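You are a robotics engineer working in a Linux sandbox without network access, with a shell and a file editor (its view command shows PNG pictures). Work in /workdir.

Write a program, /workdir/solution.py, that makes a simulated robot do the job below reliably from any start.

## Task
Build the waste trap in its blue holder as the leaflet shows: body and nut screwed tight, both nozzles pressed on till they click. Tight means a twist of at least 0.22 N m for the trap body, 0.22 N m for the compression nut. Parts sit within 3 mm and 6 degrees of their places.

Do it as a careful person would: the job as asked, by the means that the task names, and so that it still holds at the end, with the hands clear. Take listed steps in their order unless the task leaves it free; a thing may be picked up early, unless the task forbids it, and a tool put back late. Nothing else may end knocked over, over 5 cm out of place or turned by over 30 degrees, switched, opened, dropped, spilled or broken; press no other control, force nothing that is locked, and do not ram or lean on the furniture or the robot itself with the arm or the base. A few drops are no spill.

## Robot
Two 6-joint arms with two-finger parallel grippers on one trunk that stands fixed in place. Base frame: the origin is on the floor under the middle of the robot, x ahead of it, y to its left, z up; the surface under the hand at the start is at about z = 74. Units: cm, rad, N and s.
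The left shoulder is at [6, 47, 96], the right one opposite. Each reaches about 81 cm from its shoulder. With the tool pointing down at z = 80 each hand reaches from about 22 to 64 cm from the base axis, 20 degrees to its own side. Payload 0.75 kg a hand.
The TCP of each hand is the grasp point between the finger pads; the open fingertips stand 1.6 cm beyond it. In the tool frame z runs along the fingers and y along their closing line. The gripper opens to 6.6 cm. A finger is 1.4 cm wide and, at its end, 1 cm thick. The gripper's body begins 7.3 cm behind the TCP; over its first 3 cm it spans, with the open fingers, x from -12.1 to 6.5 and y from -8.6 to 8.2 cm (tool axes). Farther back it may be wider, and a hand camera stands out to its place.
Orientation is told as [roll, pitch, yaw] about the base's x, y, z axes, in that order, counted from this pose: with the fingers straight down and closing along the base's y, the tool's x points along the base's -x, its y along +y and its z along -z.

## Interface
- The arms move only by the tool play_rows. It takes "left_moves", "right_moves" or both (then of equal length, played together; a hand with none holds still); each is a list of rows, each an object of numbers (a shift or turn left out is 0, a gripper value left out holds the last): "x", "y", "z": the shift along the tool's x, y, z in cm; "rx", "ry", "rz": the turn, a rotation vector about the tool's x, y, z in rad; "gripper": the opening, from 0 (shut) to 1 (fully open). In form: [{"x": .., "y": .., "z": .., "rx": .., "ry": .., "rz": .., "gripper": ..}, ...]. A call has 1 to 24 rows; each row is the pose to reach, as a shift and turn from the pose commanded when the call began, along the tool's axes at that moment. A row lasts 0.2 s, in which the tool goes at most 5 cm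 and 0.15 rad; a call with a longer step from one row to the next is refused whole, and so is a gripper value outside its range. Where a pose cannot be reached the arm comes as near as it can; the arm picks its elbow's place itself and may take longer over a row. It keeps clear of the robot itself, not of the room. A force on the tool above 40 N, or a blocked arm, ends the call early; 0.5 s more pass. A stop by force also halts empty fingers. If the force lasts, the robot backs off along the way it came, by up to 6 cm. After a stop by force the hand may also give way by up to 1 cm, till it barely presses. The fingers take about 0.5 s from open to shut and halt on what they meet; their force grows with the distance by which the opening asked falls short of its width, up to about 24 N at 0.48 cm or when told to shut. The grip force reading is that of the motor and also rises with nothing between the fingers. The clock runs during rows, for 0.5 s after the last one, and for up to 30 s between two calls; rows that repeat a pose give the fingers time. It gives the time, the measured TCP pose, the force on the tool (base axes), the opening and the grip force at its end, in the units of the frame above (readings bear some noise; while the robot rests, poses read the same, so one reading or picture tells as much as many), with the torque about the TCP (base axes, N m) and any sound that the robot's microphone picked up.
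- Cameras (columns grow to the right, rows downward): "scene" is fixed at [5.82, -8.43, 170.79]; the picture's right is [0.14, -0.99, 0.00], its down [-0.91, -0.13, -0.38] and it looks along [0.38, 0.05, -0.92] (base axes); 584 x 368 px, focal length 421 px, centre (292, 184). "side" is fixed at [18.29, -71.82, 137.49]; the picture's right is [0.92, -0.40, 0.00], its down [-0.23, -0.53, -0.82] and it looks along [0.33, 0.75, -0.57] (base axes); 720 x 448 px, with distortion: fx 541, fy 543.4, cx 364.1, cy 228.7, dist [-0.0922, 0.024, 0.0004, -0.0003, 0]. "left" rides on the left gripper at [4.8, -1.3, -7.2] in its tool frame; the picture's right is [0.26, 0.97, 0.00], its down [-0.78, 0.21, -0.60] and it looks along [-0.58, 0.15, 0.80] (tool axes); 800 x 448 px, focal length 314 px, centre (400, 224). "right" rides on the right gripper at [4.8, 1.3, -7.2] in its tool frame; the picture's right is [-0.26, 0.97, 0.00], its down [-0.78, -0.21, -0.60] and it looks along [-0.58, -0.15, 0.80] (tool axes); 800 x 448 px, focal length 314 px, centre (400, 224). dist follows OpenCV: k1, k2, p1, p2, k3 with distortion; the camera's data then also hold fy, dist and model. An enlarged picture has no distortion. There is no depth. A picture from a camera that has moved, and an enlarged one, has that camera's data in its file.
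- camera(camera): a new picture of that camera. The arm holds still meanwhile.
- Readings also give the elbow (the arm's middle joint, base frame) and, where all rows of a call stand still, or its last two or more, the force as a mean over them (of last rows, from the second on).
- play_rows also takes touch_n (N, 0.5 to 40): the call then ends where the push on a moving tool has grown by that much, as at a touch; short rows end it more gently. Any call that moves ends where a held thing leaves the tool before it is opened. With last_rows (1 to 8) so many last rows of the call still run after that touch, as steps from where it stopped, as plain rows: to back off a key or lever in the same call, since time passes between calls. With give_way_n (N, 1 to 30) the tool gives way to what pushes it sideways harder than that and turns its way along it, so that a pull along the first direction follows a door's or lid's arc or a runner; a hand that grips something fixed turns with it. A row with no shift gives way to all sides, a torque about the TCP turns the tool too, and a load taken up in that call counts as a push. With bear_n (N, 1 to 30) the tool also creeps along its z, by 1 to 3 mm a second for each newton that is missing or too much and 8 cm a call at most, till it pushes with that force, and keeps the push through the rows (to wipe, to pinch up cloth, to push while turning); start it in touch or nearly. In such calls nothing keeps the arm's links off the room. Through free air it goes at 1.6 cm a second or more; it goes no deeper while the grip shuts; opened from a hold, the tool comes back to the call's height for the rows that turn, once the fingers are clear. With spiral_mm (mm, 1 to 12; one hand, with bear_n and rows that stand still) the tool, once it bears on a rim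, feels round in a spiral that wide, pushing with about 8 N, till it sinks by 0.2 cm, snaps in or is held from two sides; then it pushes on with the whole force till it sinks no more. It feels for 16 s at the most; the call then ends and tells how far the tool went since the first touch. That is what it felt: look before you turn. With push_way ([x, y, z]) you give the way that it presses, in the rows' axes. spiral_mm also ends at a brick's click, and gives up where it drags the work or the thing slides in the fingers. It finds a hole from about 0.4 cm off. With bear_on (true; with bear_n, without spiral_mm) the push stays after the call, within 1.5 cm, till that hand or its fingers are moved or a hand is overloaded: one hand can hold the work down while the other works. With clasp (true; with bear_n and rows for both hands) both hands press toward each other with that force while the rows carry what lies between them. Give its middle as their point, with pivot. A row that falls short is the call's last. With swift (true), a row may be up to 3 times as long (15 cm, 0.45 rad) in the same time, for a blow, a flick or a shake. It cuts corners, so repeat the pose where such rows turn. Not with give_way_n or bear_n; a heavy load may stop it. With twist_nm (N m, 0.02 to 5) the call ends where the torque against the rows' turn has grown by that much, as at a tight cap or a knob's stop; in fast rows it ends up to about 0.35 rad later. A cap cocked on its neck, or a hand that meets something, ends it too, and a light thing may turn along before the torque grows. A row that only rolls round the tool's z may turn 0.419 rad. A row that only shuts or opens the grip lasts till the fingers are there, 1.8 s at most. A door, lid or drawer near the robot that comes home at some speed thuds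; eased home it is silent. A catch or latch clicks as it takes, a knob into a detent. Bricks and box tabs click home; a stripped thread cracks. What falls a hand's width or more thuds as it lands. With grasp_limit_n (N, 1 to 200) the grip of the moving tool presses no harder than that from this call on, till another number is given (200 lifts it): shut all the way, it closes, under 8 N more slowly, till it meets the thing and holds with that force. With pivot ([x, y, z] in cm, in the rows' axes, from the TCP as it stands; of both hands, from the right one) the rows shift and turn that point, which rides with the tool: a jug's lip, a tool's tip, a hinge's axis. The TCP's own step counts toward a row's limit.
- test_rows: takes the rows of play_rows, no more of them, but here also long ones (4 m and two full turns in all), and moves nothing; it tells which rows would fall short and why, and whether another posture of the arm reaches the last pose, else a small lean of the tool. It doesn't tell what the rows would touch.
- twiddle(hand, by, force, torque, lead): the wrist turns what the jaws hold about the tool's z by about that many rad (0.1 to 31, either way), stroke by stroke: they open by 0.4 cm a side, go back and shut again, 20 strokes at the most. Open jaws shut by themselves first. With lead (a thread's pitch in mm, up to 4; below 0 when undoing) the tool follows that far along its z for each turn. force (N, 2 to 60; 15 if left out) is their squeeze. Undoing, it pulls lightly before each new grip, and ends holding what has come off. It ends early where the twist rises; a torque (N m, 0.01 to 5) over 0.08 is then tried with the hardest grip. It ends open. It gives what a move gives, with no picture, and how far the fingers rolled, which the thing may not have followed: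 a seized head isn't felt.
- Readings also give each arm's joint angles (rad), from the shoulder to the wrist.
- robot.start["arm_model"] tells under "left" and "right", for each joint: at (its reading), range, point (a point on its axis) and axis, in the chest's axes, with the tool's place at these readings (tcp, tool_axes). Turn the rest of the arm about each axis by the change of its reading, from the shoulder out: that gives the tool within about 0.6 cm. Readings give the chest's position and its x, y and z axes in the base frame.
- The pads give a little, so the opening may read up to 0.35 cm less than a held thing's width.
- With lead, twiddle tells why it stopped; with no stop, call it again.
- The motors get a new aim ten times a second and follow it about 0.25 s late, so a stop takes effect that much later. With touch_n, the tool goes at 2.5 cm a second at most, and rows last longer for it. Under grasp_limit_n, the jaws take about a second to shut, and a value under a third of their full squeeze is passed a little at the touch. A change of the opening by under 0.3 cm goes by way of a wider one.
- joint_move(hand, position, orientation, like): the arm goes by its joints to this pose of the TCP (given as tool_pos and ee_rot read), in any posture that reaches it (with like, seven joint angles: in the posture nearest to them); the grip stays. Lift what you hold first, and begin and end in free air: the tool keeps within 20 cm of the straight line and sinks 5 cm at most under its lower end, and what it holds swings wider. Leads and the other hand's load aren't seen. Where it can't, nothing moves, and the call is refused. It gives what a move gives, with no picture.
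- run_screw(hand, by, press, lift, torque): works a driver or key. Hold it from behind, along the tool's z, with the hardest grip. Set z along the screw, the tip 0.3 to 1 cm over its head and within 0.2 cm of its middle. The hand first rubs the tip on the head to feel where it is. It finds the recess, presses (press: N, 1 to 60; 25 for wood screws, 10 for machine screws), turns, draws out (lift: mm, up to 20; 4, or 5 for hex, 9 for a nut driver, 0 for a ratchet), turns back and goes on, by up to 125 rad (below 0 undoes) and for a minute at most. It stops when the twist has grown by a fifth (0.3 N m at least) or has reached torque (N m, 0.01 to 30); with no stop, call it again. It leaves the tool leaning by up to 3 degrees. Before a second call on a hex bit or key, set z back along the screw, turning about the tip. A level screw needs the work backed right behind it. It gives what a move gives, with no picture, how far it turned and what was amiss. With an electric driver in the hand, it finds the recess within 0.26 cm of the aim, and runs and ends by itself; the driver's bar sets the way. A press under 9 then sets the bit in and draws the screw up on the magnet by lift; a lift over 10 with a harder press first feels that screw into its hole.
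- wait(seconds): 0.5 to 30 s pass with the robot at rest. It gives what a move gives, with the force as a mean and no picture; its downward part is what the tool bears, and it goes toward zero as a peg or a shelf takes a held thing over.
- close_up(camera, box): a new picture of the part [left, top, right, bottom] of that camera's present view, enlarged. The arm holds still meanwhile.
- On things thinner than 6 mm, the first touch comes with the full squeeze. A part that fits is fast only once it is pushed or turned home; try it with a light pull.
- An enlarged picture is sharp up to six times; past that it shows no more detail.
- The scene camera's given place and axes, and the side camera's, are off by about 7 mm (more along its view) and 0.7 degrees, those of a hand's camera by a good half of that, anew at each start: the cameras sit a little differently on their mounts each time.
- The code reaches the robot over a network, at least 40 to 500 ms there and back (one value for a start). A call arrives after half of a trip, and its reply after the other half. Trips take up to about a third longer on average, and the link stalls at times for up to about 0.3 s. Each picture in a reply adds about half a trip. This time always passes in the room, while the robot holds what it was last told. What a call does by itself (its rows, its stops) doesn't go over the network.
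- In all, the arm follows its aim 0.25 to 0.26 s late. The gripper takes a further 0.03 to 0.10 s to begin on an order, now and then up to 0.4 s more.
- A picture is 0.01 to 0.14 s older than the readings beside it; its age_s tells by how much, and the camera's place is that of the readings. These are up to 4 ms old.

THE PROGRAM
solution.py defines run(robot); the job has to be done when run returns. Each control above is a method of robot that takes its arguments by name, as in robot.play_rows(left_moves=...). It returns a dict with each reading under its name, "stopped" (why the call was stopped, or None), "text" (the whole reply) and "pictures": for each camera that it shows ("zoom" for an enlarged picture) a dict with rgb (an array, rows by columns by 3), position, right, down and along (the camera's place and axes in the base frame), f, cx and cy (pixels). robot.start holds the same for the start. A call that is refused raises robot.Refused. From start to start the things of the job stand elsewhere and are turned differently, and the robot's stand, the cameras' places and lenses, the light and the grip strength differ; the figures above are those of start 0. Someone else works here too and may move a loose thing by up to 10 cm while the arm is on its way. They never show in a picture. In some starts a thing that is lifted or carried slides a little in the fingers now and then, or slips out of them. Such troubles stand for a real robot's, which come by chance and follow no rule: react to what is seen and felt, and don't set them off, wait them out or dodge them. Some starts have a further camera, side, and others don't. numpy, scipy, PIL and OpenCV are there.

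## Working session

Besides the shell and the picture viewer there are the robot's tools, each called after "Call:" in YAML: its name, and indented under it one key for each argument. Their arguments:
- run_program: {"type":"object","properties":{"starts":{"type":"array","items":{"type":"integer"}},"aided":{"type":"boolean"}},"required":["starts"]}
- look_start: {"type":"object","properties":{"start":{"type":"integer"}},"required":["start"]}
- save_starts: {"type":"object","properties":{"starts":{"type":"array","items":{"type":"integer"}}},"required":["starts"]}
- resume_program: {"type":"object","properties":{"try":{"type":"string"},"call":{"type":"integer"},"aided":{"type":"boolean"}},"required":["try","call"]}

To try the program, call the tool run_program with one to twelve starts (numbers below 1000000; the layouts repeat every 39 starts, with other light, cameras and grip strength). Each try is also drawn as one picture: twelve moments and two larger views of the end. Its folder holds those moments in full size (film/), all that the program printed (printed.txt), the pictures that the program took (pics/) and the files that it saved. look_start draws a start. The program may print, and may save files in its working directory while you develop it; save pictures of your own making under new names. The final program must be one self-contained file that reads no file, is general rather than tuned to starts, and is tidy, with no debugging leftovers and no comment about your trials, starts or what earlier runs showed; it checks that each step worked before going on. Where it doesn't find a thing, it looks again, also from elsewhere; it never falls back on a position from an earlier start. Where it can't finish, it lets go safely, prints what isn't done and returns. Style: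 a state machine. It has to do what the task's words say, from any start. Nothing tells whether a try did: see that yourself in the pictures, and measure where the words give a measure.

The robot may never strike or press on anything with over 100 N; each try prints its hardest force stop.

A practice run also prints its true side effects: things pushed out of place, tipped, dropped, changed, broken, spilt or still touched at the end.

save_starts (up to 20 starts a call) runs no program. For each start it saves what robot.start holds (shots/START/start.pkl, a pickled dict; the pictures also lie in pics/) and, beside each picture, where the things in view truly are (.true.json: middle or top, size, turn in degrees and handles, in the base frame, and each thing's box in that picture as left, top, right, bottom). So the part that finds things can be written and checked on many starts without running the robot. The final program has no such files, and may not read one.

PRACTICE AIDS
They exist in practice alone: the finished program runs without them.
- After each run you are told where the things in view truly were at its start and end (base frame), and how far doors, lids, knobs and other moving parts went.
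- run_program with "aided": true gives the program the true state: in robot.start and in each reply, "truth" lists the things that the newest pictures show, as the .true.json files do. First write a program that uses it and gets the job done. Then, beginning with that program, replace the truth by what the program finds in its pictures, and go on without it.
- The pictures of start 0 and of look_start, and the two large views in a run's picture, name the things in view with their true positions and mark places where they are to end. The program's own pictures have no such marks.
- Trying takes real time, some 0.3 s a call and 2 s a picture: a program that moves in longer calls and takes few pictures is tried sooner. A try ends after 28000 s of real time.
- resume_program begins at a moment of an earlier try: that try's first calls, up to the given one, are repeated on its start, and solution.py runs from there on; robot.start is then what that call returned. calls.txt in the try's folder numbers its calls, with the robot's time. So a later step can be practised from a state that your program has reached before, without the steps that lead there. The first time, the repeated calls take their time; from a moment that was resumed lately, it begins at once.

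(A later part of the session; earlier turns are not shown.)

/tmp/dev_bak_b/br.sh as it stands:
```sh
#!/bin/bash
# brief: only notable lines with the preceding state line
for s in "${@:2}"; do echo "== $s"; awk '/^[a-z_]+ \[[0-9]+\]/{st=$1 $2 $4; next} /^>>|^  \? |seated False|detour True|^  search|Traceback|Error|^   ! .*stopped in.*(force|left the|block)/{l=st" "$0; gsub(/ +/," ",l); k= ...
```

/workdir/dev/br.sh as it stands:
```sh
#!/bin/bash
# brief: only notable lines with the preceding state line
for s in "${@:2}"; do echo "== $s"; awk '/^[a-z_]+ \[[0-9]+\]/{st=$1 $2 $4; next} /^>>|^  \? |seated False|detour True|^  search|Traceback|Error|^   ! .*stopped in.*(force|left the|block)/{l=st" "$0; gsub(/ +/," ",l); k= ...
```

Call:
run_program:
  starts: [195,206,210,215,218,207,209,211,200,203,217,213]
  aided: true

```text
start 195: the program ran to its end; ended at 1240 s after 501 calls; force stops 0; side effects: none; picture: runs/028_start195/film.png
truly, at the start (base frame, cm): trap bottom middle [49.5, -4.0, 76.8], turned -172.0 degrees; crumb catcher middle [35.6, 22.6, 76.5], turned 2.0 degrees; large seal middle [58.5, 11.0, 75.8], turned -90.0 degrees; cone washer middle [62.0, 19.9, 74.4], turned 166.0 degrees; inlet pipe middle [49.1, -19.0, 75.9], turned 82.0 degrees; check valve middle [50.7, -10.4, 75.4], turned 53.0 degrees; check valve middle [38.7, -14.2, 74.8], turned -107.0 degrees; inlet washer middle [43.8, -27.9, 74.6], turned -88.0 degrees; trap body middle [38.4, 12.8, 77.9], turned 165.0 degrees; compression nut middle [33.2, 2.5, 75.1], turned -124.0 degrees; hose nozzle middle [47.5, 5.7, 76.2], turned 93.0 degrees; hose nozzle middle [36.1, -16.6, 76.2], turned 133.0 degrees; white jet middle [33.7, 29.4, 74.6], turned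 -90.0 degrees; hub nut middle [40.0, 30.0, 74.9], turned -90.0 degrees; white jet middle [33.7, 34.1, 74.6], turned -90.0 degrees; bearing washer middle [48.0, 30.8, 75.7], turned -90.0 degrees
truly, at the end (base frame, cm): trap bottom middle [41.5, -4.0, 78.0], turned -150.0 degrees; crumb catcher middle [41.5, -3.9, 79.8], turned -12.0 degrees; large seal middle [41.6, -4.0, 79.5], turned -120.0 degrees; cone washer middle [41.5, -4.0, 87.6], turned 135.0 degrees; inlet pipe middle [41.5, -4.0, 89.5], turned -91.0 degrees; check valve middle [41.6, 0.8, 93.1], turned 97.0 degrees; check valve middle [41.4, -8.7, 93.1], turned -82.0 degrees; inlet washer middle [41.5, -4.0, 95.1], turned -76.0 degrees; trap body middle [41.5, -5.5, 83.6], turned -90.0 degrees; compression nut middle [41.5, -4.0, 87.3], turned 79.0 degrees; hose nozzle middle [41.4, -8.7, 94.6], turned 151.0 degrees; hose nozzle middle [41.6, 0.8, 94.6], turned 174.0 degrees; orange jet middle [33.7, 43.5, 74.8], turned -90.0 degrees; orange jet middle [33.7, 38.8, 74.8], turned -90.0 degrees; white jet middle [33.7, 34.1, 74.6], turned -90.0 degrees; drain valve middle [40.0, 42.0, 75.1], turned -90.0 degrees
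The trap is built.

start 206: the program ran to its end; ended at 1319 s after 547 calls; force stops 0; side effects: none; picture: runs/028_start206/film.png
truly, at the start (base frame, cm): trap bottom middle [55.9, 22.9, 76.8], turned -1.0 degrees; crumb catcher middle [37.6, 17.3, 76.5], turned 11.0 degrees; large seal middle [57.9, 10.5, 75.8], turned -89.0 degrees; cone washer middle [49.1, 2.7, 74.4], turned -69.0 degrees; inlet pipe middle [58.7, -28.2, 76.2], turned 1.0 degrees; check valve middle [33.1, -8.4, 75.4], turned 146.0 degrees; check valve middle [34.5, -25.5, 75.4], turned -169.0 degrees; inlet washer middle [30.2, 5.3, 74.6], turned 71.0 degrees; trap body middle [47.9, 12.7, 77.9], turned 90.0 degrees; compression nut middle [38.2, 9.8, 75.1], turned 70.0 degrees; hose nozzle middle [41.0, -21.9, 76.2], turned -58.0 degrees; hose nozzle middle [33.2, -20.7, 76.2], turned -95.0 degrees; white jet middle [33.7, 29.4, 74.6], turned -90.0 degrees; hub nut middle [40.0, 30.0, 74.9], turned -90.0 degrees; white jet middle [33.7, 34.1, 74.6], turned -90.0 degrees; bearing washer middle [48.0, 30.8, 75.7], turned -90.0 degrees
truly, at the end (base frame, cm): trap bottom middle [41.5, -3.9, 78.0], turned -30.0 degrees; crumb catcher middle [41.6, -3.9, 79.8], turned -8.0 degrees; large seal middle [41.6, -4.0, 79.5], turned -79.0 degrees; cone washer middle [41.5, -3.9, 87.6], turned -162.0 degrees; inlet pipe middle [41.5, -3.9, 89.5], turned 90.0 degrees; check valve middle [41.6, -8.7, 93.1], turned 111.0 degrees; check valve middle [41.5, 0.9, 93.1], turned 158.0 degrees; inlet washer middle [41.5, -3.9, 95.1], turned 83.0 degrees; trap body middle [41.5, -5.5, 83.6], turned -90.0 degrees; compression nut middle [41.5, -3.9, 87.3], turned -133.0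 degrees; hose nozzle middle [41.5, 0.8, 94.6], turned -72.0 degrees; hose nozzle middle [41.5, -8.7, 94.5], turned -98.0 degrees; orange jet middle [33.7, 43.5, 74.8], turned -90.0 degrees; orange jet middle [33.7, 38.8, 74.8], turned -90.0 degrees; white jet middle [33.7, 34.1, 74.6], turned -90.0 degrees; drain valve middle [40.0, 42.0, 75.1], turned -90.0 degrees
Setback: the cone doesn't go in
Setback: the cone doesn't go in
The trap is built.

start 210: the program ran to its end; ended at 1201 s after 494 calls; force stops 0; side effects: none; picture: runs/028_start210/film.png
truly, at the start (base frame, cm): trap bottom middle [30.9, 14.1, 76.8], turned 128.0 degrees; crumb catcher middle [27.4, -2.4, 76.5], turned -18.0 degrees; large seal middle [53.5, 16.0, 75.8], turned -90.0 degrees; cone washer middle [52.7, 27.9, 74.4], turned 125.0 degrees; inlet pipe middle [42.0, -14.7, 75.9], turned -72.0 degrees; check valve middle [57.3, -20.7, 75.4], turned 59.0 degrees; check valve middle [46.0, -17.6, 75.4], turned -162.0 degrees; inlet washer middle [44.9, 5.7, 74.6], turned 59.0 degrees; trap body middle [42.1, 18.9, 77.9], turned -79.0 degrees; compression nut middle [28.7, -12.1, 75.1], turned -96.0 degrees; hose nozzle middle [34.2, -11.9, 76.2], turned -107.0 degrees; hose nozzle middle [45.6, -22.6, 76.2], turned 134.0 degrees; white jet middle [28.7, 34.4, 74.6], turned -90.0 degrees; hub nut middle [35.0, 35.0, 74.9], turned -90.0 degrees; bearing washer middle [43.0, 35.8, 75.7], turned -90.0 degrees; white jet middle [28.7, 39.1, 74.6], turned -90.0 degrees
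truly, at the end (base frame, cm): trap bottom middle [36.5, 1.0, 78.0], turned 150.0 degrees; crumb catcher middle [36.5, 1.0, 79.8], turned -6.0 degrees; large seal middle [36.5, 1.1, 79.5], turned -104.0 degrees; cone washer middle [36.6, 1.0, 87.6], turned 109.0 degrees; inlet pipe middle [36.5, 1.0, 89.5], turned 90.0 degrees; check valve middle [36.6, 5.8, 93.1], turned 79.0 degrees; check valve middle [36.5, -3.8, 93.1], turned -178.0 degrees; inlet washer middle [36.5, 1.0, 95.1], turned -15.0 degrees; trap body middle [36.5, -0.5, 83.6], turned -89.0 degrees; compression nut middle [36.5, 1.0, 87.3], turned 108.0 degrees; hose nozzle middle [36.5, -3.8, 94.5], turned -79.0 degrees; hose nozzle middle [36.5, 5.8, 94.6], turned -167.0 degrees; orange jet middle [28.7, 43.8, 74.8], turned -90.0 degrees; orange jet middle [28.7, 48.5, 74.8], turned -90.0 degrees; white jet middle [28.7, 39.1, 74.6], turned -90.0 degrees; drain valve middle [35.0, 47.0, 75.1], turned -90.0 degrees
The trap is built.

start 215: the program ran to its end; ended at 1120 s after 481 calls; force stops 0; side effects: none; picture: runs/028_start215/film.png
truly, at the start (base frame, cm): trap bottom middle [44.6, -16.9, 76.8], turned -159.0 degrees; crumb catcher middle [33.4, 17.3, 76.5], turned 118.0 degrees; large seal middle [53.5, 6.1, 75.8], turned -90.0 degrees; cone washer middle [60.6, -5.2, 74.4], turned -179.0 degrees; inlet pipe middle [58.7, -33.5, 75.9], turned 19.0 degrees; check valve middle [42.2, -32.5, 75.4], turned 1.0 degrees; check valve middle [29.8, -7.4, 75.4], turned 175.0 degrees; inlet washer middle [50.9, -2.2, 75.4], turned 52.0 degrees; trap body middle [33.4, 1.4, 77.9], turned 114.0 degrees; compression nut middle [35.4, -20.3, 75.1], turned -95.0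 degrees; hose nozzle middle [34.9, -31.7, 76.2], turned -98.0 degrees; hose nozzle middle [27.4, -23.2, 76.2], turned -54.0 degrees; caddy frame middle [50.5, -51.0, 77.0], turned -93.0 degrees; cloth rail middle [34.9, -47.7, 74.7], turned -90.0 degrees; parts board middle [53.5, -8.9, 75.5], turned -90.0 degrees; hub nut middle [35.0, 25.0, 74.9], turned -90.0 degrees
truly, at the end (base frame, cm): trap bottom middle [36.5, -9.0, 78.0], turned -150.0 degrees; crumb catcher middle [36.6, -9.0, 79.8], turned 149.0 degrees; large seal middle [36.5, -9.0, 79.5], turned -105.0 degrees; cone washer middle [36.6, -9.0, 87.5], turned 179.0 degrees; inlet pipe middle [36.6, -8.9, 89.5], turned 92.0 degrees; check valve middle [36.7, -13.7, 93.1], turned -1.0 degrees; check valve middle [36.5, -4.1, 93.1], turned -170.0 degrees; inlet washer middle [36.6, -9.0, 95.1], turned 67.0 degrees; trap body middle [36.5, -10.5, 83.6], turned -89.0 degrees; compression nut middle [36.5, -9.0, 87.3], turned 1.0 degrees; hose nozzle middle [36.4, -4.2, 94.6], turned -74.0 degrees; hose nozzle middle [36.7, -13.7, 94.5], turned -157.0 degrees; orange jet middle [28.7, 38.5, 74.8], turned -90.0 degrees; orange jet middle [28.7, 33.8, 74.8], turned -90.0 degrees; drain valve middle [35.0, 37.0, 75.1], turned -90.0 degrees; cloth rail middle [34.9, -47.7, 74.7], turned -90.0 degrees
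The trap is built.

start 218: the program ran to its end; ended at 1241 s after 507 calls; force stops 0; side effects: none; picture: runs/028_start218/film.png
truly, at the start (base frame, cm): trap bottom middle [57.1, 36.9, 76.8], turned -67.0 degrees; crumb catcher middle [28.6, 22.6, 76.5], turned 35.0 degrees; large seal middle [53.6, 26.2, 75.8], turned -90.0 degrees; cone washer middle [44.0, 6.6, 74.4], turned 173.0 degrees; inlet pipe middle [61.7, -3.2, 78.6], turned 80.0 degrees; check valve middle [26.1, 16.0, 75.4], turned -100.0 degrees; check valve middle [45.8, 0.4, 75.4], turned -44.0 degrees; inlet washer middle [47.4, 17.4, 74.6], turned 164.0 degrees; trap body middle [42.0, 30.7, 77.9], turned -162.0 degrees; compression nut middle [34.9, -4.4, 75.1], turned -148.0 degrees; hose nozzle middle [27.2, 10.3, 76.2], turned 12.0 degrees; hose nozzle middle [53.0, -16.5, 76.2], turned 174.0 degrees; cloth rail middle [34.9, -27.7, 74.7], turned -90.0 degrees; parts board middle [53.6, 11.2, 75.5], turned -90.0 degrees; bearing washer middle [43.0, 45.8, 75.7], turned -90.0 degrees; hub nut middle [35.0, 45.0, 74.9], turned -90.0 degrees
truly, at the end (base frame, cm): trap bottom middle [36.5, 11.0, 78.0], turned -91.0 degrees; crumb catcher middle [36.4, 11.0, 79.8], turned 32.0 degrees; large seal middle [36.5, 11.0, 79.5], turned -124.0 degrees; cone washer middle [36.5, 11.0, 87.6], turned -67.0 degrees; inlet pipe middle [36.5, 11.0, 89.5], turned 90.0 degrees; check valve middle [36.5, 6.2, 93.1], turned 19.0 degrees; check valve middle [36.4, 15.7, 93.1], turned -24.0 degrees; inlet washer middle [36.5, 11.0, 95.1], turned 134.0 degrees; trap body middle [36.5, 9.4, 83.6], turned -90.0 degrees; compression nut middle [36.5, 11.0, 87.3], turned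 40.0 degrees; hose nozzle middle [36.5, 15.7, 94.5], turned 134.0 degrees; hose nozzle middle [36.6, 6.2, 94.6], turned -120.0 degrees; white jet middle [28.7, 44.4, 74.6], turned -90.0 degrees; white jet middle [28.7, 49.1, 74.6], turned -90.0 degrees; orange jet middle [28.7, 53.8, 74.8], turned -90.0 degrees; hub nut middle [35.0, 45.0, 74.9], turned -90.0 degrees
The trap is built.

start 207: the program ran to its end; ended at 1144 s after 471 calls; force stops 0; side effects: none; picture: runs/028_start207/film.png
truly, at the start (base frame, cm): trap bottom middle [41.5, 20.8, 76.8], turned -30.0 degrees; crumb catcher middle [35.5, 31.0, 76.5], turned 42.0 degrees; large seal middle [60.3, 23.4, 75.8], turned -91.0 degrees; cone washer middle [64.6, 9.4, 75.0], turned -117.0 degrees; inlet pipe middle [60.7, -15.2, 79.7], turned -5.0 degrees; check valve middle [30.7, 4.2, 75.4], turned -130.0 degrees; check valve middle [47.3, -10.2, 75.4], turned 144.0 degrees; inlet washer middle [63.2, -4.9, 75.4], turned 168.0 degrees; trap body middle [51.3, 13.4, 77.9], turned -88.0 degrees; compression nut middle [33.0, -5.3, 75.1], turned -108.0 degrees; hose nozzle middle [51.9, 1.7, 76.2], turned -43.0 degrees; hose nozzle middle [33.3, -12.4, 76.2], turned -155.0 degrees; white jet middle [33.7, 39.4, 74.6], turned -90.0 degrees; hub nut middle [40.0, 40.0, 74.9], turned -90.0 degrees; cloth rail middle [39.9, -32.7, 74.7], turned -90.0 degrees; bearing washer middle [48.0, 40.8, 75.7], turned -90.0 degrees
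truly, at the end (base frame, cm): trap bottom middle [41.5, 6.0, 78.0], turned -30.0 degrees; crumb catcher middle [41.5, 6.1, 79.8], turned 28.0 degrees; large seal middle [41.5, 6.0, 79.5], turned -121.0 degrees; cone washer middle [41.5, 6.0, 87.6], turned -37.0 degrees; inlet pipe middle [41.5, 6.1, 89.5], turned 90.0 degrees; check valve middle [41.6, 10.9, 93.1], turned -133.0 degrees; check valve middle [41.4, 1.3, 93.1], turned 154.0 degrees; inlet washer middle [41.5, 6.1, 95.1], turned -133.0 degrees; trap body middle [41.5, 4.5, 83.6], turned -90.0 degrees; compression nut middle [41.5, 6.0, 87.3], turned 111.0 degrees; hose nozzle middle [41.5, 1.3, 94.5], turned -55.0 degrees; hose nozzle middle [41.5, 10.9, 94.5], turned -151.0 degrees; white jet middle [33.7, 44.1, 74.6], turned -90.0 degrees; orange jet middle [33.7, 48.8, 74.8], turned -90.0 degrees; white jet middle [33.7, 39.4, 74.6], turned -90.0 degrees; orange jet middle [33.7, 53.5, 74.8], turned -90.0 degrees
The trap is built.

start 209: the program ran to its end; ended at 992 s after 471 calls; force stops 0; side effects: none; picture: runs/028_start209/film.png
truly, at the start (base frame, cm): trap bottom middle [51.1, -5.0, 76.8], turned -46.0 degrees; crumb catcher middle [61.5, 42.4, 76.5], turned 79.0 degrees; large seal middle [63.3, 23.7, 75.8], turned -90.0 degrees; cone washer middle [65.6, -11.0, 75.0], turned 36.0 degrees; inlet pipe middle [57.1, 3.5, 79.7], turned 6.0 degrees; check valve middle [36.6, 17.0, 75.4], turned 41.0 degrees; check valve middle [37.7, 13.2, 75.4], turned 122.0 degrees; inlet washer middle [41.9, 28.2, 74.6], turned -160.0 degrees; trap body middle [52.4, 35.9, 77.9], turned 104.0 degrees; compression nut middle [40.4, -11.9, 75.1], turned -79.0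 degrees; hose nozzle middle [55.3, -15.7, 76.2], turned 14.0 degrees; hose nozzle middle [37.0, 3.1, 76.2], turned 145.0 degrees; cloth rail middle [44.9, -27.7, 74.7], turned -90.0 degrees; white jet middle [38.7, 44.4, 74.6], turned -90.0 degrees; parts board middle [63.3, 8.7, 75.5], turned -90.0 degrees; hub nut middle [45.0, 45.0, 74.9], turned -90.0 degrees
truly, at the end (base frame, cm): trap bottom middle [46.5, 11.0, 78.0], turned -150.0 degrees; crumb catcher middle [46.4, 11.0, 79.8], turned 26.0 degrees; large seal middle [46.5, 11.0, 79.5], turned -124.0 degrees; cone washer middle [46.5, 11.0, 87.6], turned 96.0 degrees; inlet pipe middle [46.6, 11.0, 89.5], turned 90.0 degrees; check valve middle [46.6, 6.2, 93.1], turned 99.0 degrees; check valve middle [46.6, 15.8, 93.1], turned -11.0 degrees; inlet washer middle [46.6, 11.0, 95.1], turned -174.0 degrees; trap body middle [46.6, 9.5, 83.6], turned -89.0 degrees; compression nut middle [46.5, 11.0, 87.3], turned 125.0 degrees; hose nozzle middle [46.5, 6.1, 94.6], turned 111.0 degrees; hose nozzle middle [46.5, 15.8, 94.5], turned -140.0 degrees; white jet middle [38.7, 44.4, 74.6], turned -90.0 degrees; drip dish middle [43.5, -50.5, 75.8], turned -90.0 degrees; hub nut middle [45.0, 45.0, 74.9], turned -90.0 degrees; pump cover middle [45.0, 51.3, 74.8], turned -90.0 degrees
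The trap is built.

start 211: the program ran to its end; ended at 1279 s after 504 calls; force stops 0; side effects: none; picture: runs/028_start211/film.png
truly, at the start (base frame, cm): trap bottom middle [38.2, 16.8, 76.8], turned 179.0 degrees; crumb catcher middle [39.4, 25.9, 76.5], turned 20.0 degrees; large seal middle [59.0, 11.8, 75.8], turned -84.0 degrees; cone washer middle [34.1, 2.2, 74.4], turned 35.0 degrees; inlet pipe middle [57.9, -8.3, 80.5], turned 5.0 degrees; check valve middle [31.6, 11.5, 75.4], turned -2.0 degrees; check valve middle [49.6, -19.5, 75.4], turned -44.0 degrees; inlet washer middle [48.5, 27.0, 74.6], turned 45.0 degrees; trap body middle [49.3, 17.0, 77.9], turned -100.0 degrees; compression nut middle [42.9, -8.7, 75.1], turned 146.0 degrees; hose nozzle middle [51.0, 7.3, 76.2], turned -145.0 degrees; hose nozzle middle [30.7, -13.3, 76.2], turned -140.0 degrees; cloth rail middle [39.9, -37.7, 74.7], turned -90.0 degrees; white jet middle [33.7, 34.4, 74.6], turned -90.0 degrees; hub nut middle [40.0, 35.0, 74.9], turned -90.0 degrees; white jet middle [33.7, 39.1, 74.6], turned -90.0 degrees
truly, at the end (base frame, cm): trap bottom middle [41.5, 1.1, 78.0], turned 150.0 degrees; crumb catcher middle [41.5, 1.1, 79.8], turned 5.0 degrees; large seal middle [41.6, 1.1, 79.5], turned -129.0 degrees; cone washer middle [41.5, 1.0, 87.6], turned 7.0 degrees; inlet pipe middle [41.5, 1.1, 89.5], turned 91.0 degrees; check valve middle [41.4, 5.8, 93.1], turned 30.0 degrees; check valve middle [41.6, -3.7, 93.1], turned -33.0 degrees; inlet washer middle [41.6, 1.0, 95.1], turned 15.0 degrees; trap body middle [41.5, -0.5, 83.6], turned -89.0 degrees; compression nut middle [41.5, 1.1, 87.3], turned -42.0 degrees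; hose nozzle middle [41.4, 5.8, 94.5], turned -158.0 degrees; hose nozzle middle [41.6, -3.8, 94.5], turned -142.0 degrees; orange jet middle [33.7, 43.8, 74.8], turned -90.0 degrees; orange jet middle [33.7, 48.5, 74.8], turned -90.0 degrees; white jet middle [33.7, 39.1, 74.6], turned -90.0 degrees; white jet middle [33.7, 34.4, 74.6], turned -90.0 degrees
Setback: the cone doesn't go in
Setback: the fingers don't get round the nozzle
The trap is built.

start 200: the program ran to its end; ended at 1000 s after 458 calls; force stops 0; side effects: none; picture: runs/028_start200/film.png
truly, at the start (base frame, cm): trap bottom middle [37.9, 14.0, 76.8], turned -82.0 degrees; crumb catcher middle [45.0, 4.1, 76.5], turned 100.0 degrees; large seal middle [52.8, 13.4, 75.8], turned -90.0 degrees; cone washer middle [59.8, -7.7, 74.4], turned -97.0 degrees; inlet pipe middle [52.8, -14.1, 80.5], turned -90.0 degrees; check valve middle [44.7, -6.5, 75.4], turned -83.0 degrees; check valve middle [30.9, -22.3, 75.4], turned 28.0 degrees; inlet washer middle [41.7, -17.5, 74.6], turned -83.0 degrees; trap body middle [45.2, 25.4, 77.9], turned -129.0 degrees; compression nut middle [33.0, -15.4, 75.1], turned 43.0 degrees; hose nozzle middle [54.2, -25.2, 76.2], turned 160.0 degrees; hose nozzle middle [27.7, -4.5, 76.2], turned 23.0 degrees; caddy frame middle [50.5, -41.0, 77.0], turned -93.0 degrees; cloth rail middle [34.9, -37.7, 74.7], turned -90.0 degrees; hub nut middle [35.0, 35.0, 74.9], turned -90.0 degrees; white jet middle [28.7, 34.4, 74.6], turned -90.0 degrees
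truly, at the end (base frame, cm): trap bottom middle [36.5, 1.0, 78.0], turned -90.0 degrees; crumb catcher middle [36.4, 1.1, 79.8], turned 90.0 degrees; large seal middle [36.5, 1.0, 79.5], turned -116.0 degrees; cone washer middle [36.5, 1.0, 87.6], turned -53.0 degrees; inlet pipe middle [36.5, 1.1, 89.5], turned -88.0 degrees; check valve middle [36.6, -3.7, 93.1], turned -119.0 degrees; check valve middle [36.3, 5.9, 93.1], turned -12.0 degrees; inlet washer middle [36.4, 1.1, 95.1], turned -66.0 degrees; trap body middle [36.5, -0.5, 83.6], turned -89.0 degrees; compression nut middle [36.5, 1.0, 87.3], turned -85.0 degrees; hose nozzle middle [36.6, -3.7, 94.5], turned -169.0 degrees; hose nozzle middle [36.3, 5.8, 94.5], turned 101.0 degrees; orange jet middle [28.7, 43.8, 74.8], turned -90.0 degrees; orange jet middle [28.7, 48.5, 74.8], turned -90.0 degrees; white jet middle [28.7, 39.1, 74.6], turned -90.0 degrees; drain valve middle [35.0, 47.0, 75.1], turned -90.0 degrees
The trap is built.

start 203: the program ran to its end; ended at 1190 s after 507 calls; force stops 0; side effects: none; picture: runs/028_start203/film.png
truly, at the start (base frame, cm): trap bottom middle [48.0, 10.8, 76.8], turned -110.0 degrees; crumb catcher middle [33.2, 23.5, 76.5], turned 121.0 degrees; large seal middle [59.1, 10.0, 75.8], turned -91.0 degrees; cone washer middle [49.5, 2.5, 74.4], turned -41.0 degrees; inlet pipe middle [58.5, -10.2, 80.5], turned -106.0 degrees; check valve middle [34.2, -15.2, 75.4], turned 84.0 degrees; check valve middle [33.7, -0.8, 75.4], turned -140.0 degrees; inlet washer middle [46.0, -16.5, 74.6], turned 78.0 degrees; trap body middle [43.9, 21.3, 77.9], turned -113.0 degrees; compression nut middle [35.1, 7.3, 75.1], turned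 -92.0 degrees; hose nozzle middle [31.7, -10.2, 76.2], turned -103.0 degrees; hose nozzle middle [45.0, -29.4, 76.2], turned 143.0 degrees; parts board middle [58.8, -5.0, 75.5], turned -91.0 degrees; white jet middle [33.7, 29.4, 74.6], turned -90.0 degrees; hub nut middle [40.0, 30.0, 74.9], turned -90.0 degrees; white jet middle [33.7, 34.1, 74.6], turned -90.0 degrees
truly, at the end (base frame, cm): trap bottom middle [41.5, -3.9, 78.0], turned -150.0 degrees; crumb catcher middle [41.4, -4.0, 79.8], turned 121.0 degrees; large seal middle [41.5, -3.9, 79.5], turned -105.0 degrees; cone washer middle [41.5, -3.9, 87.6], turned -58.0 degrees; inlet pipe middle [41.6, -3.9, 89.5], turned -90.0 degrees; check valve middle [41.6, 0.9, 93.1], turned 57.0 degrees; check valve middle [41.6, -8.7, 93.1], turned -116.0 degrees; inlet washer middle [41.6, -4.0, 95.1], turned 79.0 degrees; trap body middle [41.6, -5.5, 83.6], turned -89.0 degrees; compression nut middle [41.5, -3.9, 87.3], turned 53.0 degrees; hose nozzle middle [41.6, -8.7, 94.5], turned -17.0 degrees; hose nozzle middle [41.6, 0.8, 94.5], turned -172.0 degrees; white jet middle [33.7, 34.1, 74.6], turned -90.0 degrees; pump cover middle [40.0, 36.3, 74.8], turned -90.0 degrees; white jet middle [33.7, 29.4, 74.6], turned -90.0 degrees; cloth rail middle [39.9, -42.7, 74.7], turned -90.0 degrees
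The trap is built.

start 217: the program ran to its end; ended at 921 s after 434 calls; force stops 0; side effects: none; picture: runs/028_start217/film.png
truly, at the start (base frame, cm): trap bottom middle [28.8, 6.6, 76.8], turned -74.0 degrees; crumb catcher middle [43.7, 20.6, 76.5], turned -111.0 degrees; large seal middle [53.5, 26.0, 75.8], turned -90.0 degrees; cone washer middle [59.0, 6.9, 74.6], turned -54.0 degrees; inlet pipe middle [33.9, -5.0, 79.7], turned 95.0 degrees; check valve middle [47.0, 10.2, 75.4], turned 64.0 degrees; check valve middle [27.8, -0.8, 75.4], turned -10.0 degrees; inlet washer middle [46.4, -2.0, 74.6], turned 63.0 degrees; trap body middle [38.5, 34.4, 77.9], turned 89.0 degrees; compression nut middle [50.8, -13.0, 75.1], turned -108.0 degrees; hose nozzle middle [27.2, 25.2, 76.2], turned 73.0 degrees; hose nozzle middle [26.4, -13.3, 76.2], turned 167.0 degrees; parts board middle [53.5, 11.0, 75.5], turned -90.0 degrees; hub nut middle [35.0, 45.0, 74.9], turned -90.0 degrees; white jet middle [28.7, 44.4, 74.6], turned -90.0 degrees; bearing washer middle [43.0, 45.8, 75.7], turned -90.0 degrees
truly, at the end (base frame, cm): trap bottom middle [36.5, 11.0, 78.0], turned -30.0 degrees; crumb catcher middle [36.5, 11.0, 79.8], turned -125.0 degrees; large seal middle [36.6, 11.0, 79.5], turned -119.0 degrees; cone washer middle [36.5, 11.0, 87.6], turned -70.0 degrees; inlet pipe middle [36.5, 11.0, 89.5], turned 89.0 degrees; check valve middle [36.5, 6.3, 93.1], turned 111.0 degrees; check valve middle [36.6, 15.9, 93.1], turned 129.0 degrees; inlet washer middle [36.6, 11.1, 95.1], turned 93.0 degrees; trap body middle [36.5, 9.5, 83.6], turned -90.0 degrees; compression nut middle [36.5, 11.0, 87.3], turned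 64.0 degrees; hose nozzle middle [36.6, 15.8, 94.5], turned -177.0 degrees; hose nozzle middle [36.5, 6.2, 94.5], turned 94.0 degrees; white jet middle [28.7, 44.4, 74.6], turned -90.0 degrees; white jet middle [28.7, 49.1, 74.6], turned -90.0 degrees; orange jet middle [28.7, 53.8, 74.8], turned -90.0 degrees; hub nut middle [35.0, 45.0, 74.9], turned -90.0 degrees
The trap is built.

start 213: the program ran to its end; ended at 1045 s after 473 calls; force stops 0; side effects: none; picture: runs/028_start213/film.png
truly, at the start (base frame, cm): trap bottom middle [30.4, 28.3, 76.8], turned 131.0 degrees; crumb catcher middle [40.1, 30.6, 76.5], turned -155.0 degrees; large seal middle [53.5, 21.0, 75.8], turned -90.0 degrees; cone washer middle [30.2, -8.0, 74.4], turned -29.0 degrees; inlet pipe middle [45.9, -3.8, 79.7], turned -112.0 degrees; check valve middle [34.6, -15.8, 75.4], turned -118.0 degrees; check valve middle [46.6, -18.6, 75.4], turned 67.0 degrees; inlet washer middle [33.9, 18.9, 74.6], turned -156.0 degrees; trap body middle [49.9, 31.5, 77.9], turned 146.0 degrees; compression nut middle [28.8, 3.4, 75.1], turned -10.0 degrees; hose nozzle middle [45.7, 7.0, 76.2], turned 47.0 degrees; hose nozzle middle [37.9, -10.4, 76.2], turned -118.0 degrees; parts board middle [53.5, 6.0, 75.5], turned -90.0 degrees; white jet middle [28.7, 39.4, 74.6], turned -90.0 degrees; hub nut middle [35.0, 40.0, 74.9], turned -90.0 degrees; bearing washer middle [43.0, 40.8, 75.7], turned -90.0 degrees
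truly, at the end (base frame, cm): trap bottom middle [36.5, 6.0, 78.0], turned 90.0 degrees; crumb catcher middle [36.5, 6.1, 79.8], turned 173.0 degrees; large seal middle [36.5, 6.0, 79.5], turned -90.0 degrees; cone washer middle [36.5, 6.0, 87.6], turned -15.0 degrees; inlet pipe middle [36.5, 6.0, 89.5], turned -89.0 degrees; check valve middle [36.6, 1.3, 93.1], turned -89.0 degrees; check valve middle [36.4, 10.9, 93.1], turned 151.0 degrees; inlet washer middle [36.5, 6.1, 95.1], turned -167.0 degrees; trap body middle [36.5, 4.4, 83.6], turned -89.0 degrees; compression nut middle [36.5, 6.0, 87.3], turned 118.0 degrees; hose nozzle middle [36.4, 10.8, 94.5], turned -24.0 degrees; hose nozzle middle [36.6, 1.3, 94.5], turned -104.0 degrees; orange jet middle [28.7, 48.8, 74.8], turned -90.0 degrees; white jet middle [28.7, 44.1, 74.6], turned -90.0 degrees; white jet middle [28.7, 39.4, 74.6], turned -90.0 degrees; orange jet middle [28.7, 53.5, 74.8], turned -90.0 degrees
The trap is built.
```

```bash
cd /workdir/dev; cp -r /workdir/dev/p[0-9a-z]_*.py /tmp/ 2>/dev/null; mkdir -p bak/f; cp p[0-9a-z]_*.py devhook.py bak/f/; bash br.sh 028 195 206 210 215 218 207 209 211 200 203 217 213 | cut -c1-150 | grep -v "pin .* 0\.[3-9][0-9] -> " | head -90; cat lg.sh
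```

```text
== 195
survey[0]bottom search pipe: [ 47.96 -19.8 76.13] lean 88
survey[0]bottom search valve: [ 37.4 -15.1 74.79] lean 89
choose[286]pipe plan right score -2.64 pitch -95 detour True from [ 48.97 -19.09 75.9 ] lean 86 pipe to [ 52.03 -15.63 76.08] lean 90 cpu 2.5
fetch[286]pipe ? sight True [([49.0, -19.1, 75.9], 86)]
fetch[286]pipe ? truly [([49.1, -19.0, 75.9], 87)]
set_down[294]pipe ? sight True [([48.3, -20.1, 75.9], 87)]
set_down[294]pipe ? truly [([48.4, -19.9, 75.9], 87)]
fetch[328]valve ? pin valve 0.00
fetch[328]valve ? sight False [([38.5, -14.3, 74.8], 89), ([50.1, -1.7, 75.4], 0)]
fetch[328]valve ? truly [([50.2, -1.7, 75.4], 0), ([38.7, -14.2, 74.8], 90)]
choose[357]valve plan right score -2.50 pitch 6 detour True from [ 35.95 -16.65 76.22] lean 0 nozzle to [ 52.36 -28.08 74. ] lean 0 cpu 13.0
fetch[379]valve ? sight True [([38.5, -14.3, 74.8], 89)]
fetch[379]valve ? truly [([41.5, 0.7, 93.1], 0), ([38.7, -14.2, 74.8], 90)]
fetch[379]valve ? pin valve 0.14 -> 0.30 moved [ 0.04 -0.09 -0.47] lean 89->81
release[428]nozzle ! [431] stopped in row 5 (right hand): the held thing left the tool | 
finish[500] >> The trap is built.
== 206
survey[0]bottom search pipe: [ 57.48 -28.26 76.46] lean 92
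stuck[190]cone >> Setback: the cone doesn't go in
choose[318]pipe plan right score -2.92 pitch -95 detour True from [ 57.91 -28.24 76.26] lean 92 pipe to [ 49.35 -23.36 76.11] lean 90 cpu 5.0
fetch[318]pipe ? sight True [([58.1, -28.2, 76.3], 91)]
fetch[318]pipe ? truly [([58.6, -28.2, 76.2], 92)]
set_down[329]pipe ? sight True [([46.4, -28.1, 76.0], 86)]
set_down[329]pipe ? truly [([47.1, -28.1, 75.9], 87)]
choose[341]pipe plan right score -3.33 pitch -100 detour True from [ 46.36 -28.1 75.95] lean 86 pipe to [ 46.2 -22.1 76.08] lean 90 cpu 8.7
set_down[350]pipe ? sight True [([45.9, -27.8, 76.0], 87)]
set_down[350]pipe ? truly [([46.6, -27.9, 75.9], 87)]
choose[359]pipe plan right score -2.40 pitch 123 detour True from [ 45.9 -27.85 76.01] lean 87 pipe to [38.49 10.55 76.08] lean 90 cpu 1.8
set_down[370]pipe ? pin pipe 0.29 -> 0.40 moved [ 0. -0.09 -0.16] lean 88->87
set_down[370]pipe ? sight True [([38.7, 16.1, 76.0], 87)]
set_down[370]pipe ? truly [([39.0, 16.0, 75.9], 87)]
fetch[381]pipe ? pin pipe 0.27
finish[546] >> The trap is built.
== 210
survey[0]bottom search pipe: [ 42.06 -14.07 75.96] lean 89
choose[100]body plan left score -0.04 pitch 6 detour True from [44.36 5.9 74.58] lean 0 washer to [28.81 17.06 74. ] lean 0 cpu 4.3
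choose[297]pipe plan right score -2.72 pitch -97 detour True from [ 41.65 -14.53 75.88] lean 87 pipe to [ 40.53 -20.55 76.08] lean 90 cpu 9.5
fetch[297]pipe ? sight True [([41.6, -14.5, 75.9], 87)]
fetch[297]pipe ? truly [([42.0, -14.7, 75.9], 87)]
set_down[308]pipe ? sight True [([35.3, -22.9, 76.0], 86)]
set_down[308]pipe ? truly [([35.7, -23.0, 75.9], 87)]
fetch[368]valve ? pin valve 0.00
fetch[368]valve ? sight False [([39.3, -13.0, 75.4], 0)]
fetch[368]valve ? truly [([36.4, 5.7, 93.1], 0), ([39.7, -13.2, 75.4], 0)]
finish[493] >> The trap is built.
== 215
survey[0]bottom search pipe: [ 59.63 -33.24 76.32] lean 86
choose[104]body plan right score -0.02 pitch 11 detour True from [29.69 -7.3 75.4 ] lean 0 valve to [ 43.46 -24.93 74. ] lean 0 cpu 6.0
choose[306]pipe plan right score -2.12 pitch 100 detour True from [ 58.62 -33.43 75.84] lean 88 pipe to [30.7 3.29 76.08] lean 90 cpu 1.5
fetch[306]pipe ? sight True [([58.6, -33.4, 75.8], 87)]
fetch[306]pipe ? truly [([58.7, -33.5, 75.9], 87)]
set_down[317]pipe ? sight True [([31.7, 9.1, 76.0], 87)]
set_down[317]pipe ? truly [([31.9, 9.1, 75.9], 87)]
finish[480] >> The trap is built.
== 218
survey[0]bottom search pipe: [61.64 -2.41 78.71] lean 53
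choose[89]body plan left score -0.41 pitch 6 detour True from [43.88 7.18 74.46] lean 0 cone to [31.62 27.69 74. ] lean 0 cpu 3.5
choose[110]body plan left score -0.64 pitch 6 detour True from [27.14 10.99 76.21] lean 0 nozzle to [29.7 35.71 74. ] lean 0 cpu 10.2
choose[296]pipe plan right score -2.22 pitch 100 detour True from [61.46 -2.87 78.58] lean 54 pipe to [30.56 -2.6 77.08] lean 90 cpu 4.0
fetch[296]pipe ? sight True [([61.4, -2.9, 78.5], 55)]
fetch[296]pipe ? truly [([61.7, -3.2, 78.6], 54)]
set_down[307]pipe ? pin pipe 0.16 -> 0.47 moved [ 0.11 0.43 -1.09] lean 87->86
set_down[307]pipe ? sight True [([31.3, -7.8, 76.0], 86)]
set_down[307]pipe ? truly [([31.8, -7.6, 75.9], 87)]
finish[506] >> The trap is built.
== 207
fetch[166]cone ? pin cone 0.24 -> 0.60 moved [-0.25 -0.05 -0.33] lean 3->18
fetch[395]nozzle ? pin nozzle 0.29
fetch[395]nozzle ? pin nozzle 0.26 -> 0.32 moved [ 0.02 -0.08 0.05] lean 2->5
check[429]nozzle ? pin pipe 0.29
check[469]washer ? pin pipe 0.30
finish[470] >> The trap is built.
== 209
fetch[163]cone ? pin cone 0.25 -> 0.59 moved [ 0.12 0.3 -0.13] lean 3->18
fetch[301]valve ? pin valve 0.00 -> 0.50 moved [ 0.99 -3.71 0.04] lean 0->4
fetch[330]valve ? pin valve 0.00
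fetch[330]valve ? sight False [([43.4, 21.3, 75.4], 0)]
fetch[330]valve ? truly [([42.7, 21.1, 75.4], 0), ([46.5, 15.8, 93.1], 0)]
fetch[388]nozzle ? pin nozzle 0.24 -> 0.32 moved [-0.09 0.13 0.03] lean 1->5
check[427]nozzle ? pin nozzle 0.21 -> 0.52 moved [0.21 0.1 0.03] lean 1->3
finish[470] >> The trap is built.
== 211
choose[91]body plan left score -0.04 pitch 6 detour True from [34.13 2.37 74.46] lean 0 cone to [40.47 25.19 74. ] lean 0 cpu 4.2
fetch[179]cone ? pin cone 0.00
fetch[179]cone ? sight False []
fetch[179]cone ? truly [([31.7, 28.2, 74.4], 0)]
search[184]cone search cone: [31.63 28.36 74.45] lean 0
search[184]cone ? truly [([31.7, 28.2, 74.4], 0)]
stuck[208]cone >> Setback: the cone doesn't go in
#!/bin/bash
# lg.sh RUN START FROM TO [all]
f=/workdir/runs/$1_start$2/log.txt
awk -v a=$3 -v b=$4 '/^[a-z_]+ \[[0-9]+\]/{n=substr($2,2)+0} n>=a&&n<=b' $f | { if [ -z "$5" ]; then grep -v '^  \. '; else grep -v '^  \. truth'; fi; } | cut -c1-${W:-190}
```

```bash
cd /workdir/dev; grep -n "Setback" ../runs/028_start206/log.txt ../runs/028_start211/log.txt; bash lg.sh 028 206 178 225 all | cut -c1-160; echo ======; bash lg.sh 028 211 200 225 all | cut -c1-160
```

```text
../runs/028_start206/log.txt:167:>> Setback: the cone doesn't go in
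../runs/028_start206/log.txt:186:>> Setback: the cone doesn't go in
../runs/028_start211/log.txt:191:>> Setback: the cone doesn't go in
../runs/028_start211/log.txt:370:>> Setback: the fingers don't get round the nozzle
hover [181] t=441 cone
  . look 183 l [-0.   -0.    0.02] [ 0. -0. -0.] 
  . pin cone 0.57
  . look 185 l [-0.01  0.01  0.01] [0. 0. 0.] 
  . pin cone 0.58
  . after [0.03 0.01 9.07] lean 0.8 yaw 59 F [ 1. -1. -1.] op 4.12
insert [186] t=457 cone
  . touch [-0.03 -0.01  8.52] lean 0.3 yaw 59 F [ 2. -2.  3.] op 4.12
  . touch [0.02 0.01 7.97] lean 0.2 yaw 59 F [-4.  5.  2.] op 4.12
  . touch [0.13 0.12 7.97] lean 0.6 yaw 59 F [-2.  2.  8.] op 4.12
  . touch [0.1  0.14 7.94] lean 0.7 yaw 59 F [ 2. -5. 10.] op 4.12
stuck [190] t=465 cone
  . look 191 l [-0.02 -0.   -0.02] [ 0.  0. -0.] 
  . pin cone 0.61
>> Setback: the cone doesn't go in
  . after [0.06 0.09 9.42] lean 0.3 yaw 59 F [-1.  1. -3.] op 4.12
hover [192] t=469 cone
  . look 194 l [ 0.01 -0.01  0.02] [-0.  -0.1  0. ] 
  . pin cone 0.58
  . look 196 l [-0.01  0.01  0.  ] [ 0.   0.1 -0. ] 
  . pin cone 0.60
  . after [-0.01  0.06  8.66] lean 0.4 yaw 59 F [ 2. -3. -0.] op 4.12
insert [196] t=476 cone
  . touch [-0.07  0.06  8.38] lean 0.3 yaw 59 F [ 4. -7.  3.] op 4.12
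  . touch [-0.02 -0.    7.97] lean 0.1 yaw 59 F [-3.  5.  6.] op 4.12
  . touch [0.12 0.17 8.01] lean 0.7 yaw 59 F [-0.  1. 11.] op 4.12
  . touch [0.08 0.05 7.98] lean 0.5 yaw 60 F [-1.  2.  8.] op 4.12
  . touch [0.11 0.11 8.  ] lean 0.7 yaw 59 F [-3.  4.  8.] op 4.12
  . touch [0.17 0.13 8.02] lean 0.9 yaw 59 F [ 3. -4.  9.] op 4.12
  . touch [ 0.14 -0.07  8.01] lean 1.3 yaw 60 F [-1.  1. 10.] op 4.12
stuck [203] t=496 cone
  . look 204 l [-0.   -0.    0.05] [ 0. -0. -0.] cone[-0.   -0.    0.03] [-3.   0.9  0. ]
  . pin cone 0.54
>> Setback: the cone doesn't go in
  . after [0.1  0.05 8.95] lean 2.4 yaw 60 F [ 2. -3. -3.] op 4.12
recover [205] t=501 cone
set_down [206] t=503 cone
  . look 208 l [-0.04 -0.01 -0.02] [ 0.1 -0.1 -0.1] 
  . pin cone 0.52
  . touch [-21.71   0.91  -5.62] lean 0.6 yaw 120 F [-5.  3.  9.] op 4.12
  . touch [-21.71   0.92  -5.62] lean 0.7 yaw 120 F [-4.  2. 13.] op 4.12
  . touch [-21.71   0.92  -5.62] lean 0.6 yaw 120 F [-7.  4. 16.] op 4.12
  . touch [-21.71   0.92  -5.63] lean 0.6 yaw 120 F [-9.  4. 19.] op 4.12
  . look 218 l [-0.    0.01  0.03] [-0.   0.2  0. ] cone[ 0.05  0.2  -0.01] [ 0.  -0.2  0. ]
  . pin cone 0.55
choose [218] t=525 cone
  plan left score -1.19 pitch -11 detour False from [42.32 18.04 74.44] lean 0 cone to [41.06 -3.62 87.33] lean 0 cpu 1.1
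fetch [218] t=525 cone
  . look 220 l [ 0.01 -0.   -0.  ] [-0. -0.  0.] 
  . pin cone 0.66
  . look 222 l [0.   0.01 0.01] [-0. -0.  0.] 
  . pin cone 0.60
  . grip 4.2 of 4.29 [ 0.01  0.02 -0.02]
  . look 226 l [ 0.02 -0.   -0.01] [0.1 0.  0. ] cone[0.09 0.01 0.13] [ 0.1  0.4 -0. ]
  . pin cone 0.62
======
insert [204] t=530 cone
  . touch [ 0.14 -0.09  8.42] lean 0.1 yaw 0 F [ 1. -1.  2.] op 4.14
  . touch [-0.01  0.07  7.76] lean 0.3 yaw 0 F [-1.  0.  5.] op 4.14
  . touch [0.11 0.12 7.76] lean 0.5 yaw 0 F [ 14. -18.   6.] op 4.14
  . touch [0.13 0.16 7.73] lean 0.7 yaw 1 F [ 4. -6. 12.] op 4.14
stuck [208] t=539 cone
  . look 209 l [0.01 0.02 0.  ] [ 0. -0. -0.] 
  . pin cone 0.67
>> Setback: the cone doesn't go in
  . after [0.13 0.27 9.89] lean 1.2 yaw 1 F [-4.  5.  0.] op 4.14
hover [210] t=544 cone
  . look 212 l [-0.01 -0.04  0.02] [-0. -0.  0.] 
  . pin cone 0.66
  . look 214 l [ 0.    0.03 -0.03] [-0. -0. -0.] 
  . pin cone 0.67
  . after [ 0.01 -0.03  8.88] lean 0.2 yaw 0 F [-1.  2. -2.] op 4.14
insert [215] t=556 cone
  . touch [0.06 0.05 8.59] lean 0.0 yaw 0 F [ 15. -18.   2.] op 4.14
  . touch [0.12 0.06 8.47] lean 0.2 yaw 0 F [ 14. -17.   2.] op 4.14
  . touch [-0.08 -0.06  8.05] lean 0.3 yaw 0 F [ 15. -19.   2.] op 4.14
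  . touch [-0.07  0.02  7.79] lean 0.3 yaw 0 F [ 16. -20.   2.] op 4.14
  . touch [0.06 0.14 7.77] lean 0.5 yaw 1 F [-9.  8.  5.] op 4.14
  . touch [0.13 0.12 7.77] lean 0.8 yaw 1 F [ 3. -4. 10.] op 4.14
stuck [221] t=568 cone
  . look 222 l [ 0.02 -0.    0.01] [ 0. -0. -0.] 
  . pin cone 0.66
  . after [0.18 0.04 7.71] lean 1.3 yaw 1 F [ 3. -4. 10.] op 4.14
release [222] t=568 cone
```

```bash
cd /workdir/dev; sed -n 352,385p ../runs/028_start211/log.txt | cut -c1-170; bash br.sh 028 200 203 217 213 | cut -c1-150 | grep -v "pin .* 0\.[3-9][0-9] -> " | head -40; grep -h "tighten" ../runs/028_start*/log.txt | cut -c1-110
```

```text
  . touch [-0.02  0.04  9.47] lean 0.1 yaw 15 F [3. 4. 5.] op 1.03
  . touch [-0.04 -0.02  9.16] lean 0.0 yaw 15 F [1. 2. 5.] op 1.03
  . touch [-0.12  0.02  8.61] lean 0.3 yaw 15 F [4. 3. 5.] op 1.03
  . touch [ 0.02 -0.02  8.11] lean 0.2 yaw 15 F [2. 2. 4.] op 1.03
release [382] t=979 valve
check [386] t=986 valve
  . look 387 r [0.01 0.   0.  ] [ 0. -0. -0.] 
  . pin pipe 0.62
  . pin valve 0.63
  seated True valve [-0.02  0.03  7.98] lean 0.2 yaw 16 (seat 8.0)
  . truth bottom [-0.1 -0.2] 75.2 t0 y149; catcher [-0.1 -0.2] 77.3 t0 y5; seal [-0.1 -0.2] 79.2 t0 y-129; cone [-0.1 -0.2] 87.1 t0 y6; pipe [-0.1 -0.2] 83.7 t0 y91; valv
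choose [387] t=986 nozzle
  plan left score -0.23 pitch 11 detour False from [51.13  7.53 76.2 ] lean 0 nozzle to [41.51  5.97 92.83] lean 0 cpu 1.7
fetch [387] t=986 nozzle
  . look 391 l [ 0.07  0.05 -0.04] [ 0. -0. -0.] 
  . pin nozzle 0.42
  . look 393 l [-0.01 -0.   -0.01] [-0. -0.  0.] 
  . pin nozzle 0.43
>> Setback: the fingers don't get round the nozzle
recover [398] t=1022 nozzle
search [401] t=1027 nozzle
  ? truly [([50.9, 7.3, 76.2], 0), ([30.7, -13.3, 76.2], 0)]
choose [408] t=1034 nozzle
  plan left score -0.53 pitch -11 detour False from [51.07  7.5  76.21] lean 0 nozzle to [41.53  5.97 92.83] lean 0 cpu 1.5
fetch [408] t=1034 nozzle
  . look 410 l [ 0.03 -0.08 -0.05] [ 0.1 -0.  -0.1] 
  . pin nozzle 0.52
  . look 412 l [-0.03 -0.02  0.02] [-0.1 -0.  -0. ] 
  . pin nozzle 0.46
  . grip 1.79 of 2.08 [ 0.08 -0.    0.08]
  . look 416 l [-0.01 -0.03 -0.02] [-0.1  0.   0. ] 
  . pin nozzle 0.42
hover [416] t=1060 nozzle
  . look 418 l [ 0.06  0.06 -0.03] [0.1 0.  0. ] 
== 200
choose[91]body plan left score -0.07 pitch 6 detour True from [27.54 -4.83 76.2 ] lean 0 nozzle to [29.25 16.75 74. ] lean 0 cpu 8.1
fetch[91]body ? pin nozzle 0.26 -> 0.36 moved [0.1 0.05 0.04] lean 2->1
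fetch[111]body ? pin body 0.00 -> 0.30 moved [-4.88 3.68 -0.1 ] lean 0->11
choose[183]cone plan right score -2.29 pitch 6 detour True from [ 52.84 -14.24 80.56] lean 0 pipe to [ 37.49 -23.2 74. ] lean 0 cpu 3.8
finish[457] >> The trap is built.
== 203
choose[101]body plan left score -1.39 pitch 11 detour True from [49. 2.45 74.43] lean 0 cone to [31.81 15.77 74. ] lean 0 cpu 1.1
choose[122]body plan right score -0.01 pitch 6 detour True from [ 45.71 -16.65 74.57] lean 0 washer to [ 36.24 -22.18 74. ] lean 0 cpu 10.8
finish[506] >> The trap is built.
== 217
release[403]nozzle ! [406] stopped in row 4 (right hand): the held thing left the tool | 
finish[432] >> The trap is built.
== 213
choose[99]body plan left score -0.02 pitch 0 detour True from [28.83 3.85 75.1 ] lean 0 nut to [39.48 26.42 74. ] lean 0 cpu 6.5
choose[116]body plan left score -0.15 pitch 6 detour True from [33.88 19.37 74.62] lean 0 washer to [31.49 22.41 74. ] lean 0 cpu 7.6
finish[472] >> The trap is built.
  tighten True by 0.039 M 0.46 [ 0.06 -0.04  4.5 ] lean 0.3 yaw -90 F [2. 3. 2.] op 4.33
  tighten True by 0.075 M 0.39 [-0.01 -0.    6.33] lean 0.5 yaw -163 F [-0.  1. -0.] op 5.14
  tighten True by 0.047 M 0.40 [0.04 0.02 4.56] lean 0.9 yaw -90 F [-1.  2. -0.] op 4.36
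  tighten True by 0.080 M 0.41 [0.03 0.07 6.5 ] lean 0.3 yaw -132 F [-6.  6.  0.] op 5.2
  tighten True by 0.021 M 0.38 [ 0.39 -0.04  4.52] lean 0.2 yaw -78 F [ 9. 10.  3.] op 4.32
  tighten True by 0.061 M 0.38 [0.07 0.06 6.41] lean 0.5 yaw 140 F [7. 8. 4.] op 5.16
  tighten True by 0.040 M 0.43 [-0.01  0.    4.49] lean 0.4 yaw -88 F [-6. -7.  0.] op 4.3
  tighten True by 0.061 M 0.40 [-0.02 -0.07  6.46] lean 0.2 yaw 153 F [4. 4. 2.] op 5.22
  tighten True by 0.024 M 0.39 [-0.07  0.18  4.47] lean 0.3 yaw -93 F [  8. -11.   4.] op 4.3
  tighten True by 0.093 M 0.45 [-0.16 -0.07  6.39] lean 0.5 yaw -143 F [-6.  5. -0.] op 5.2
  tighten True by 0.025 M 0.41 [-0.12  0.15  4.43] lean 0.3 yaw -87 F [-4.  3. -0.] op 4.28
  tighten True by 0.031 M 0.43 [-0.25  0.04  6.48] lean 0.4 yaw -160 F [-6.  4. -1.] op 5.15
  tighten True by 0.025 M 0.41 [-0.39 -0.04  4.49] lean 0.6 yaw -88 F [-2. -1.  0.] op 4.31
  tighten True by 0.071 M 0.42 [ 0.16 -0.22  6.29] lean 0.3 yaw -159 F [-2.  1. -0.] op 5.17
  tighten True by 0.035 M 0.40 [-0.07  0.14  4.49] lean 0.5 yaw -86 F [-2.  4. -0.] op 4.3
  tighten True by 0.068 M 0.41 [-0.28  0.14  6.38] lean 0.7 yaw 170 F [ 6. -9.  3.] op 5.14
  tighten True by 0.034 M 0.45 [0.01 0.16 4.51] lean 0.9 yaw -84 F [ 1. -1.  1.] op 4.28
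  tighten True by 0.044 M 0.40 [-0.22  0.13  6.42] lean 0.5 yaw 124 F [0. 0. 1.] op 5.24
  tighten True by 0.079 M 0.43 [0.1  0.   4.49] lean 0.5 yaw -87 F [-3. -6. -0.] op 4.33
  tighten True by 0.093 M 0.40 [0.04 0.12 6.43] lean 0.4 yaw 93 F [-3. -6.  0.] op 5.18
  tighten True by 0.037 M 0.40 [0.2  0.18 4.38] lean 0.5 yaw -93 F [-1.  0. -1.] op 4.32
  tighten True by 0.079 M 0.43 [-0.18  0.13  6.43] lean 0.3 yaw 170 F [-3.  3. -0.] op 5.22
  tighten True by 0.036 M 0.47 [0.19 0.12 4.51] lean 0.6 yaw -89 F [-3.  3.  0.] op 4.3
  tighten True by 0.046 M 0.38 [-0.13  0.17  6.4 ] lean 0.3 yaw -175 F [-6.  6. -1.] op 5.19
```

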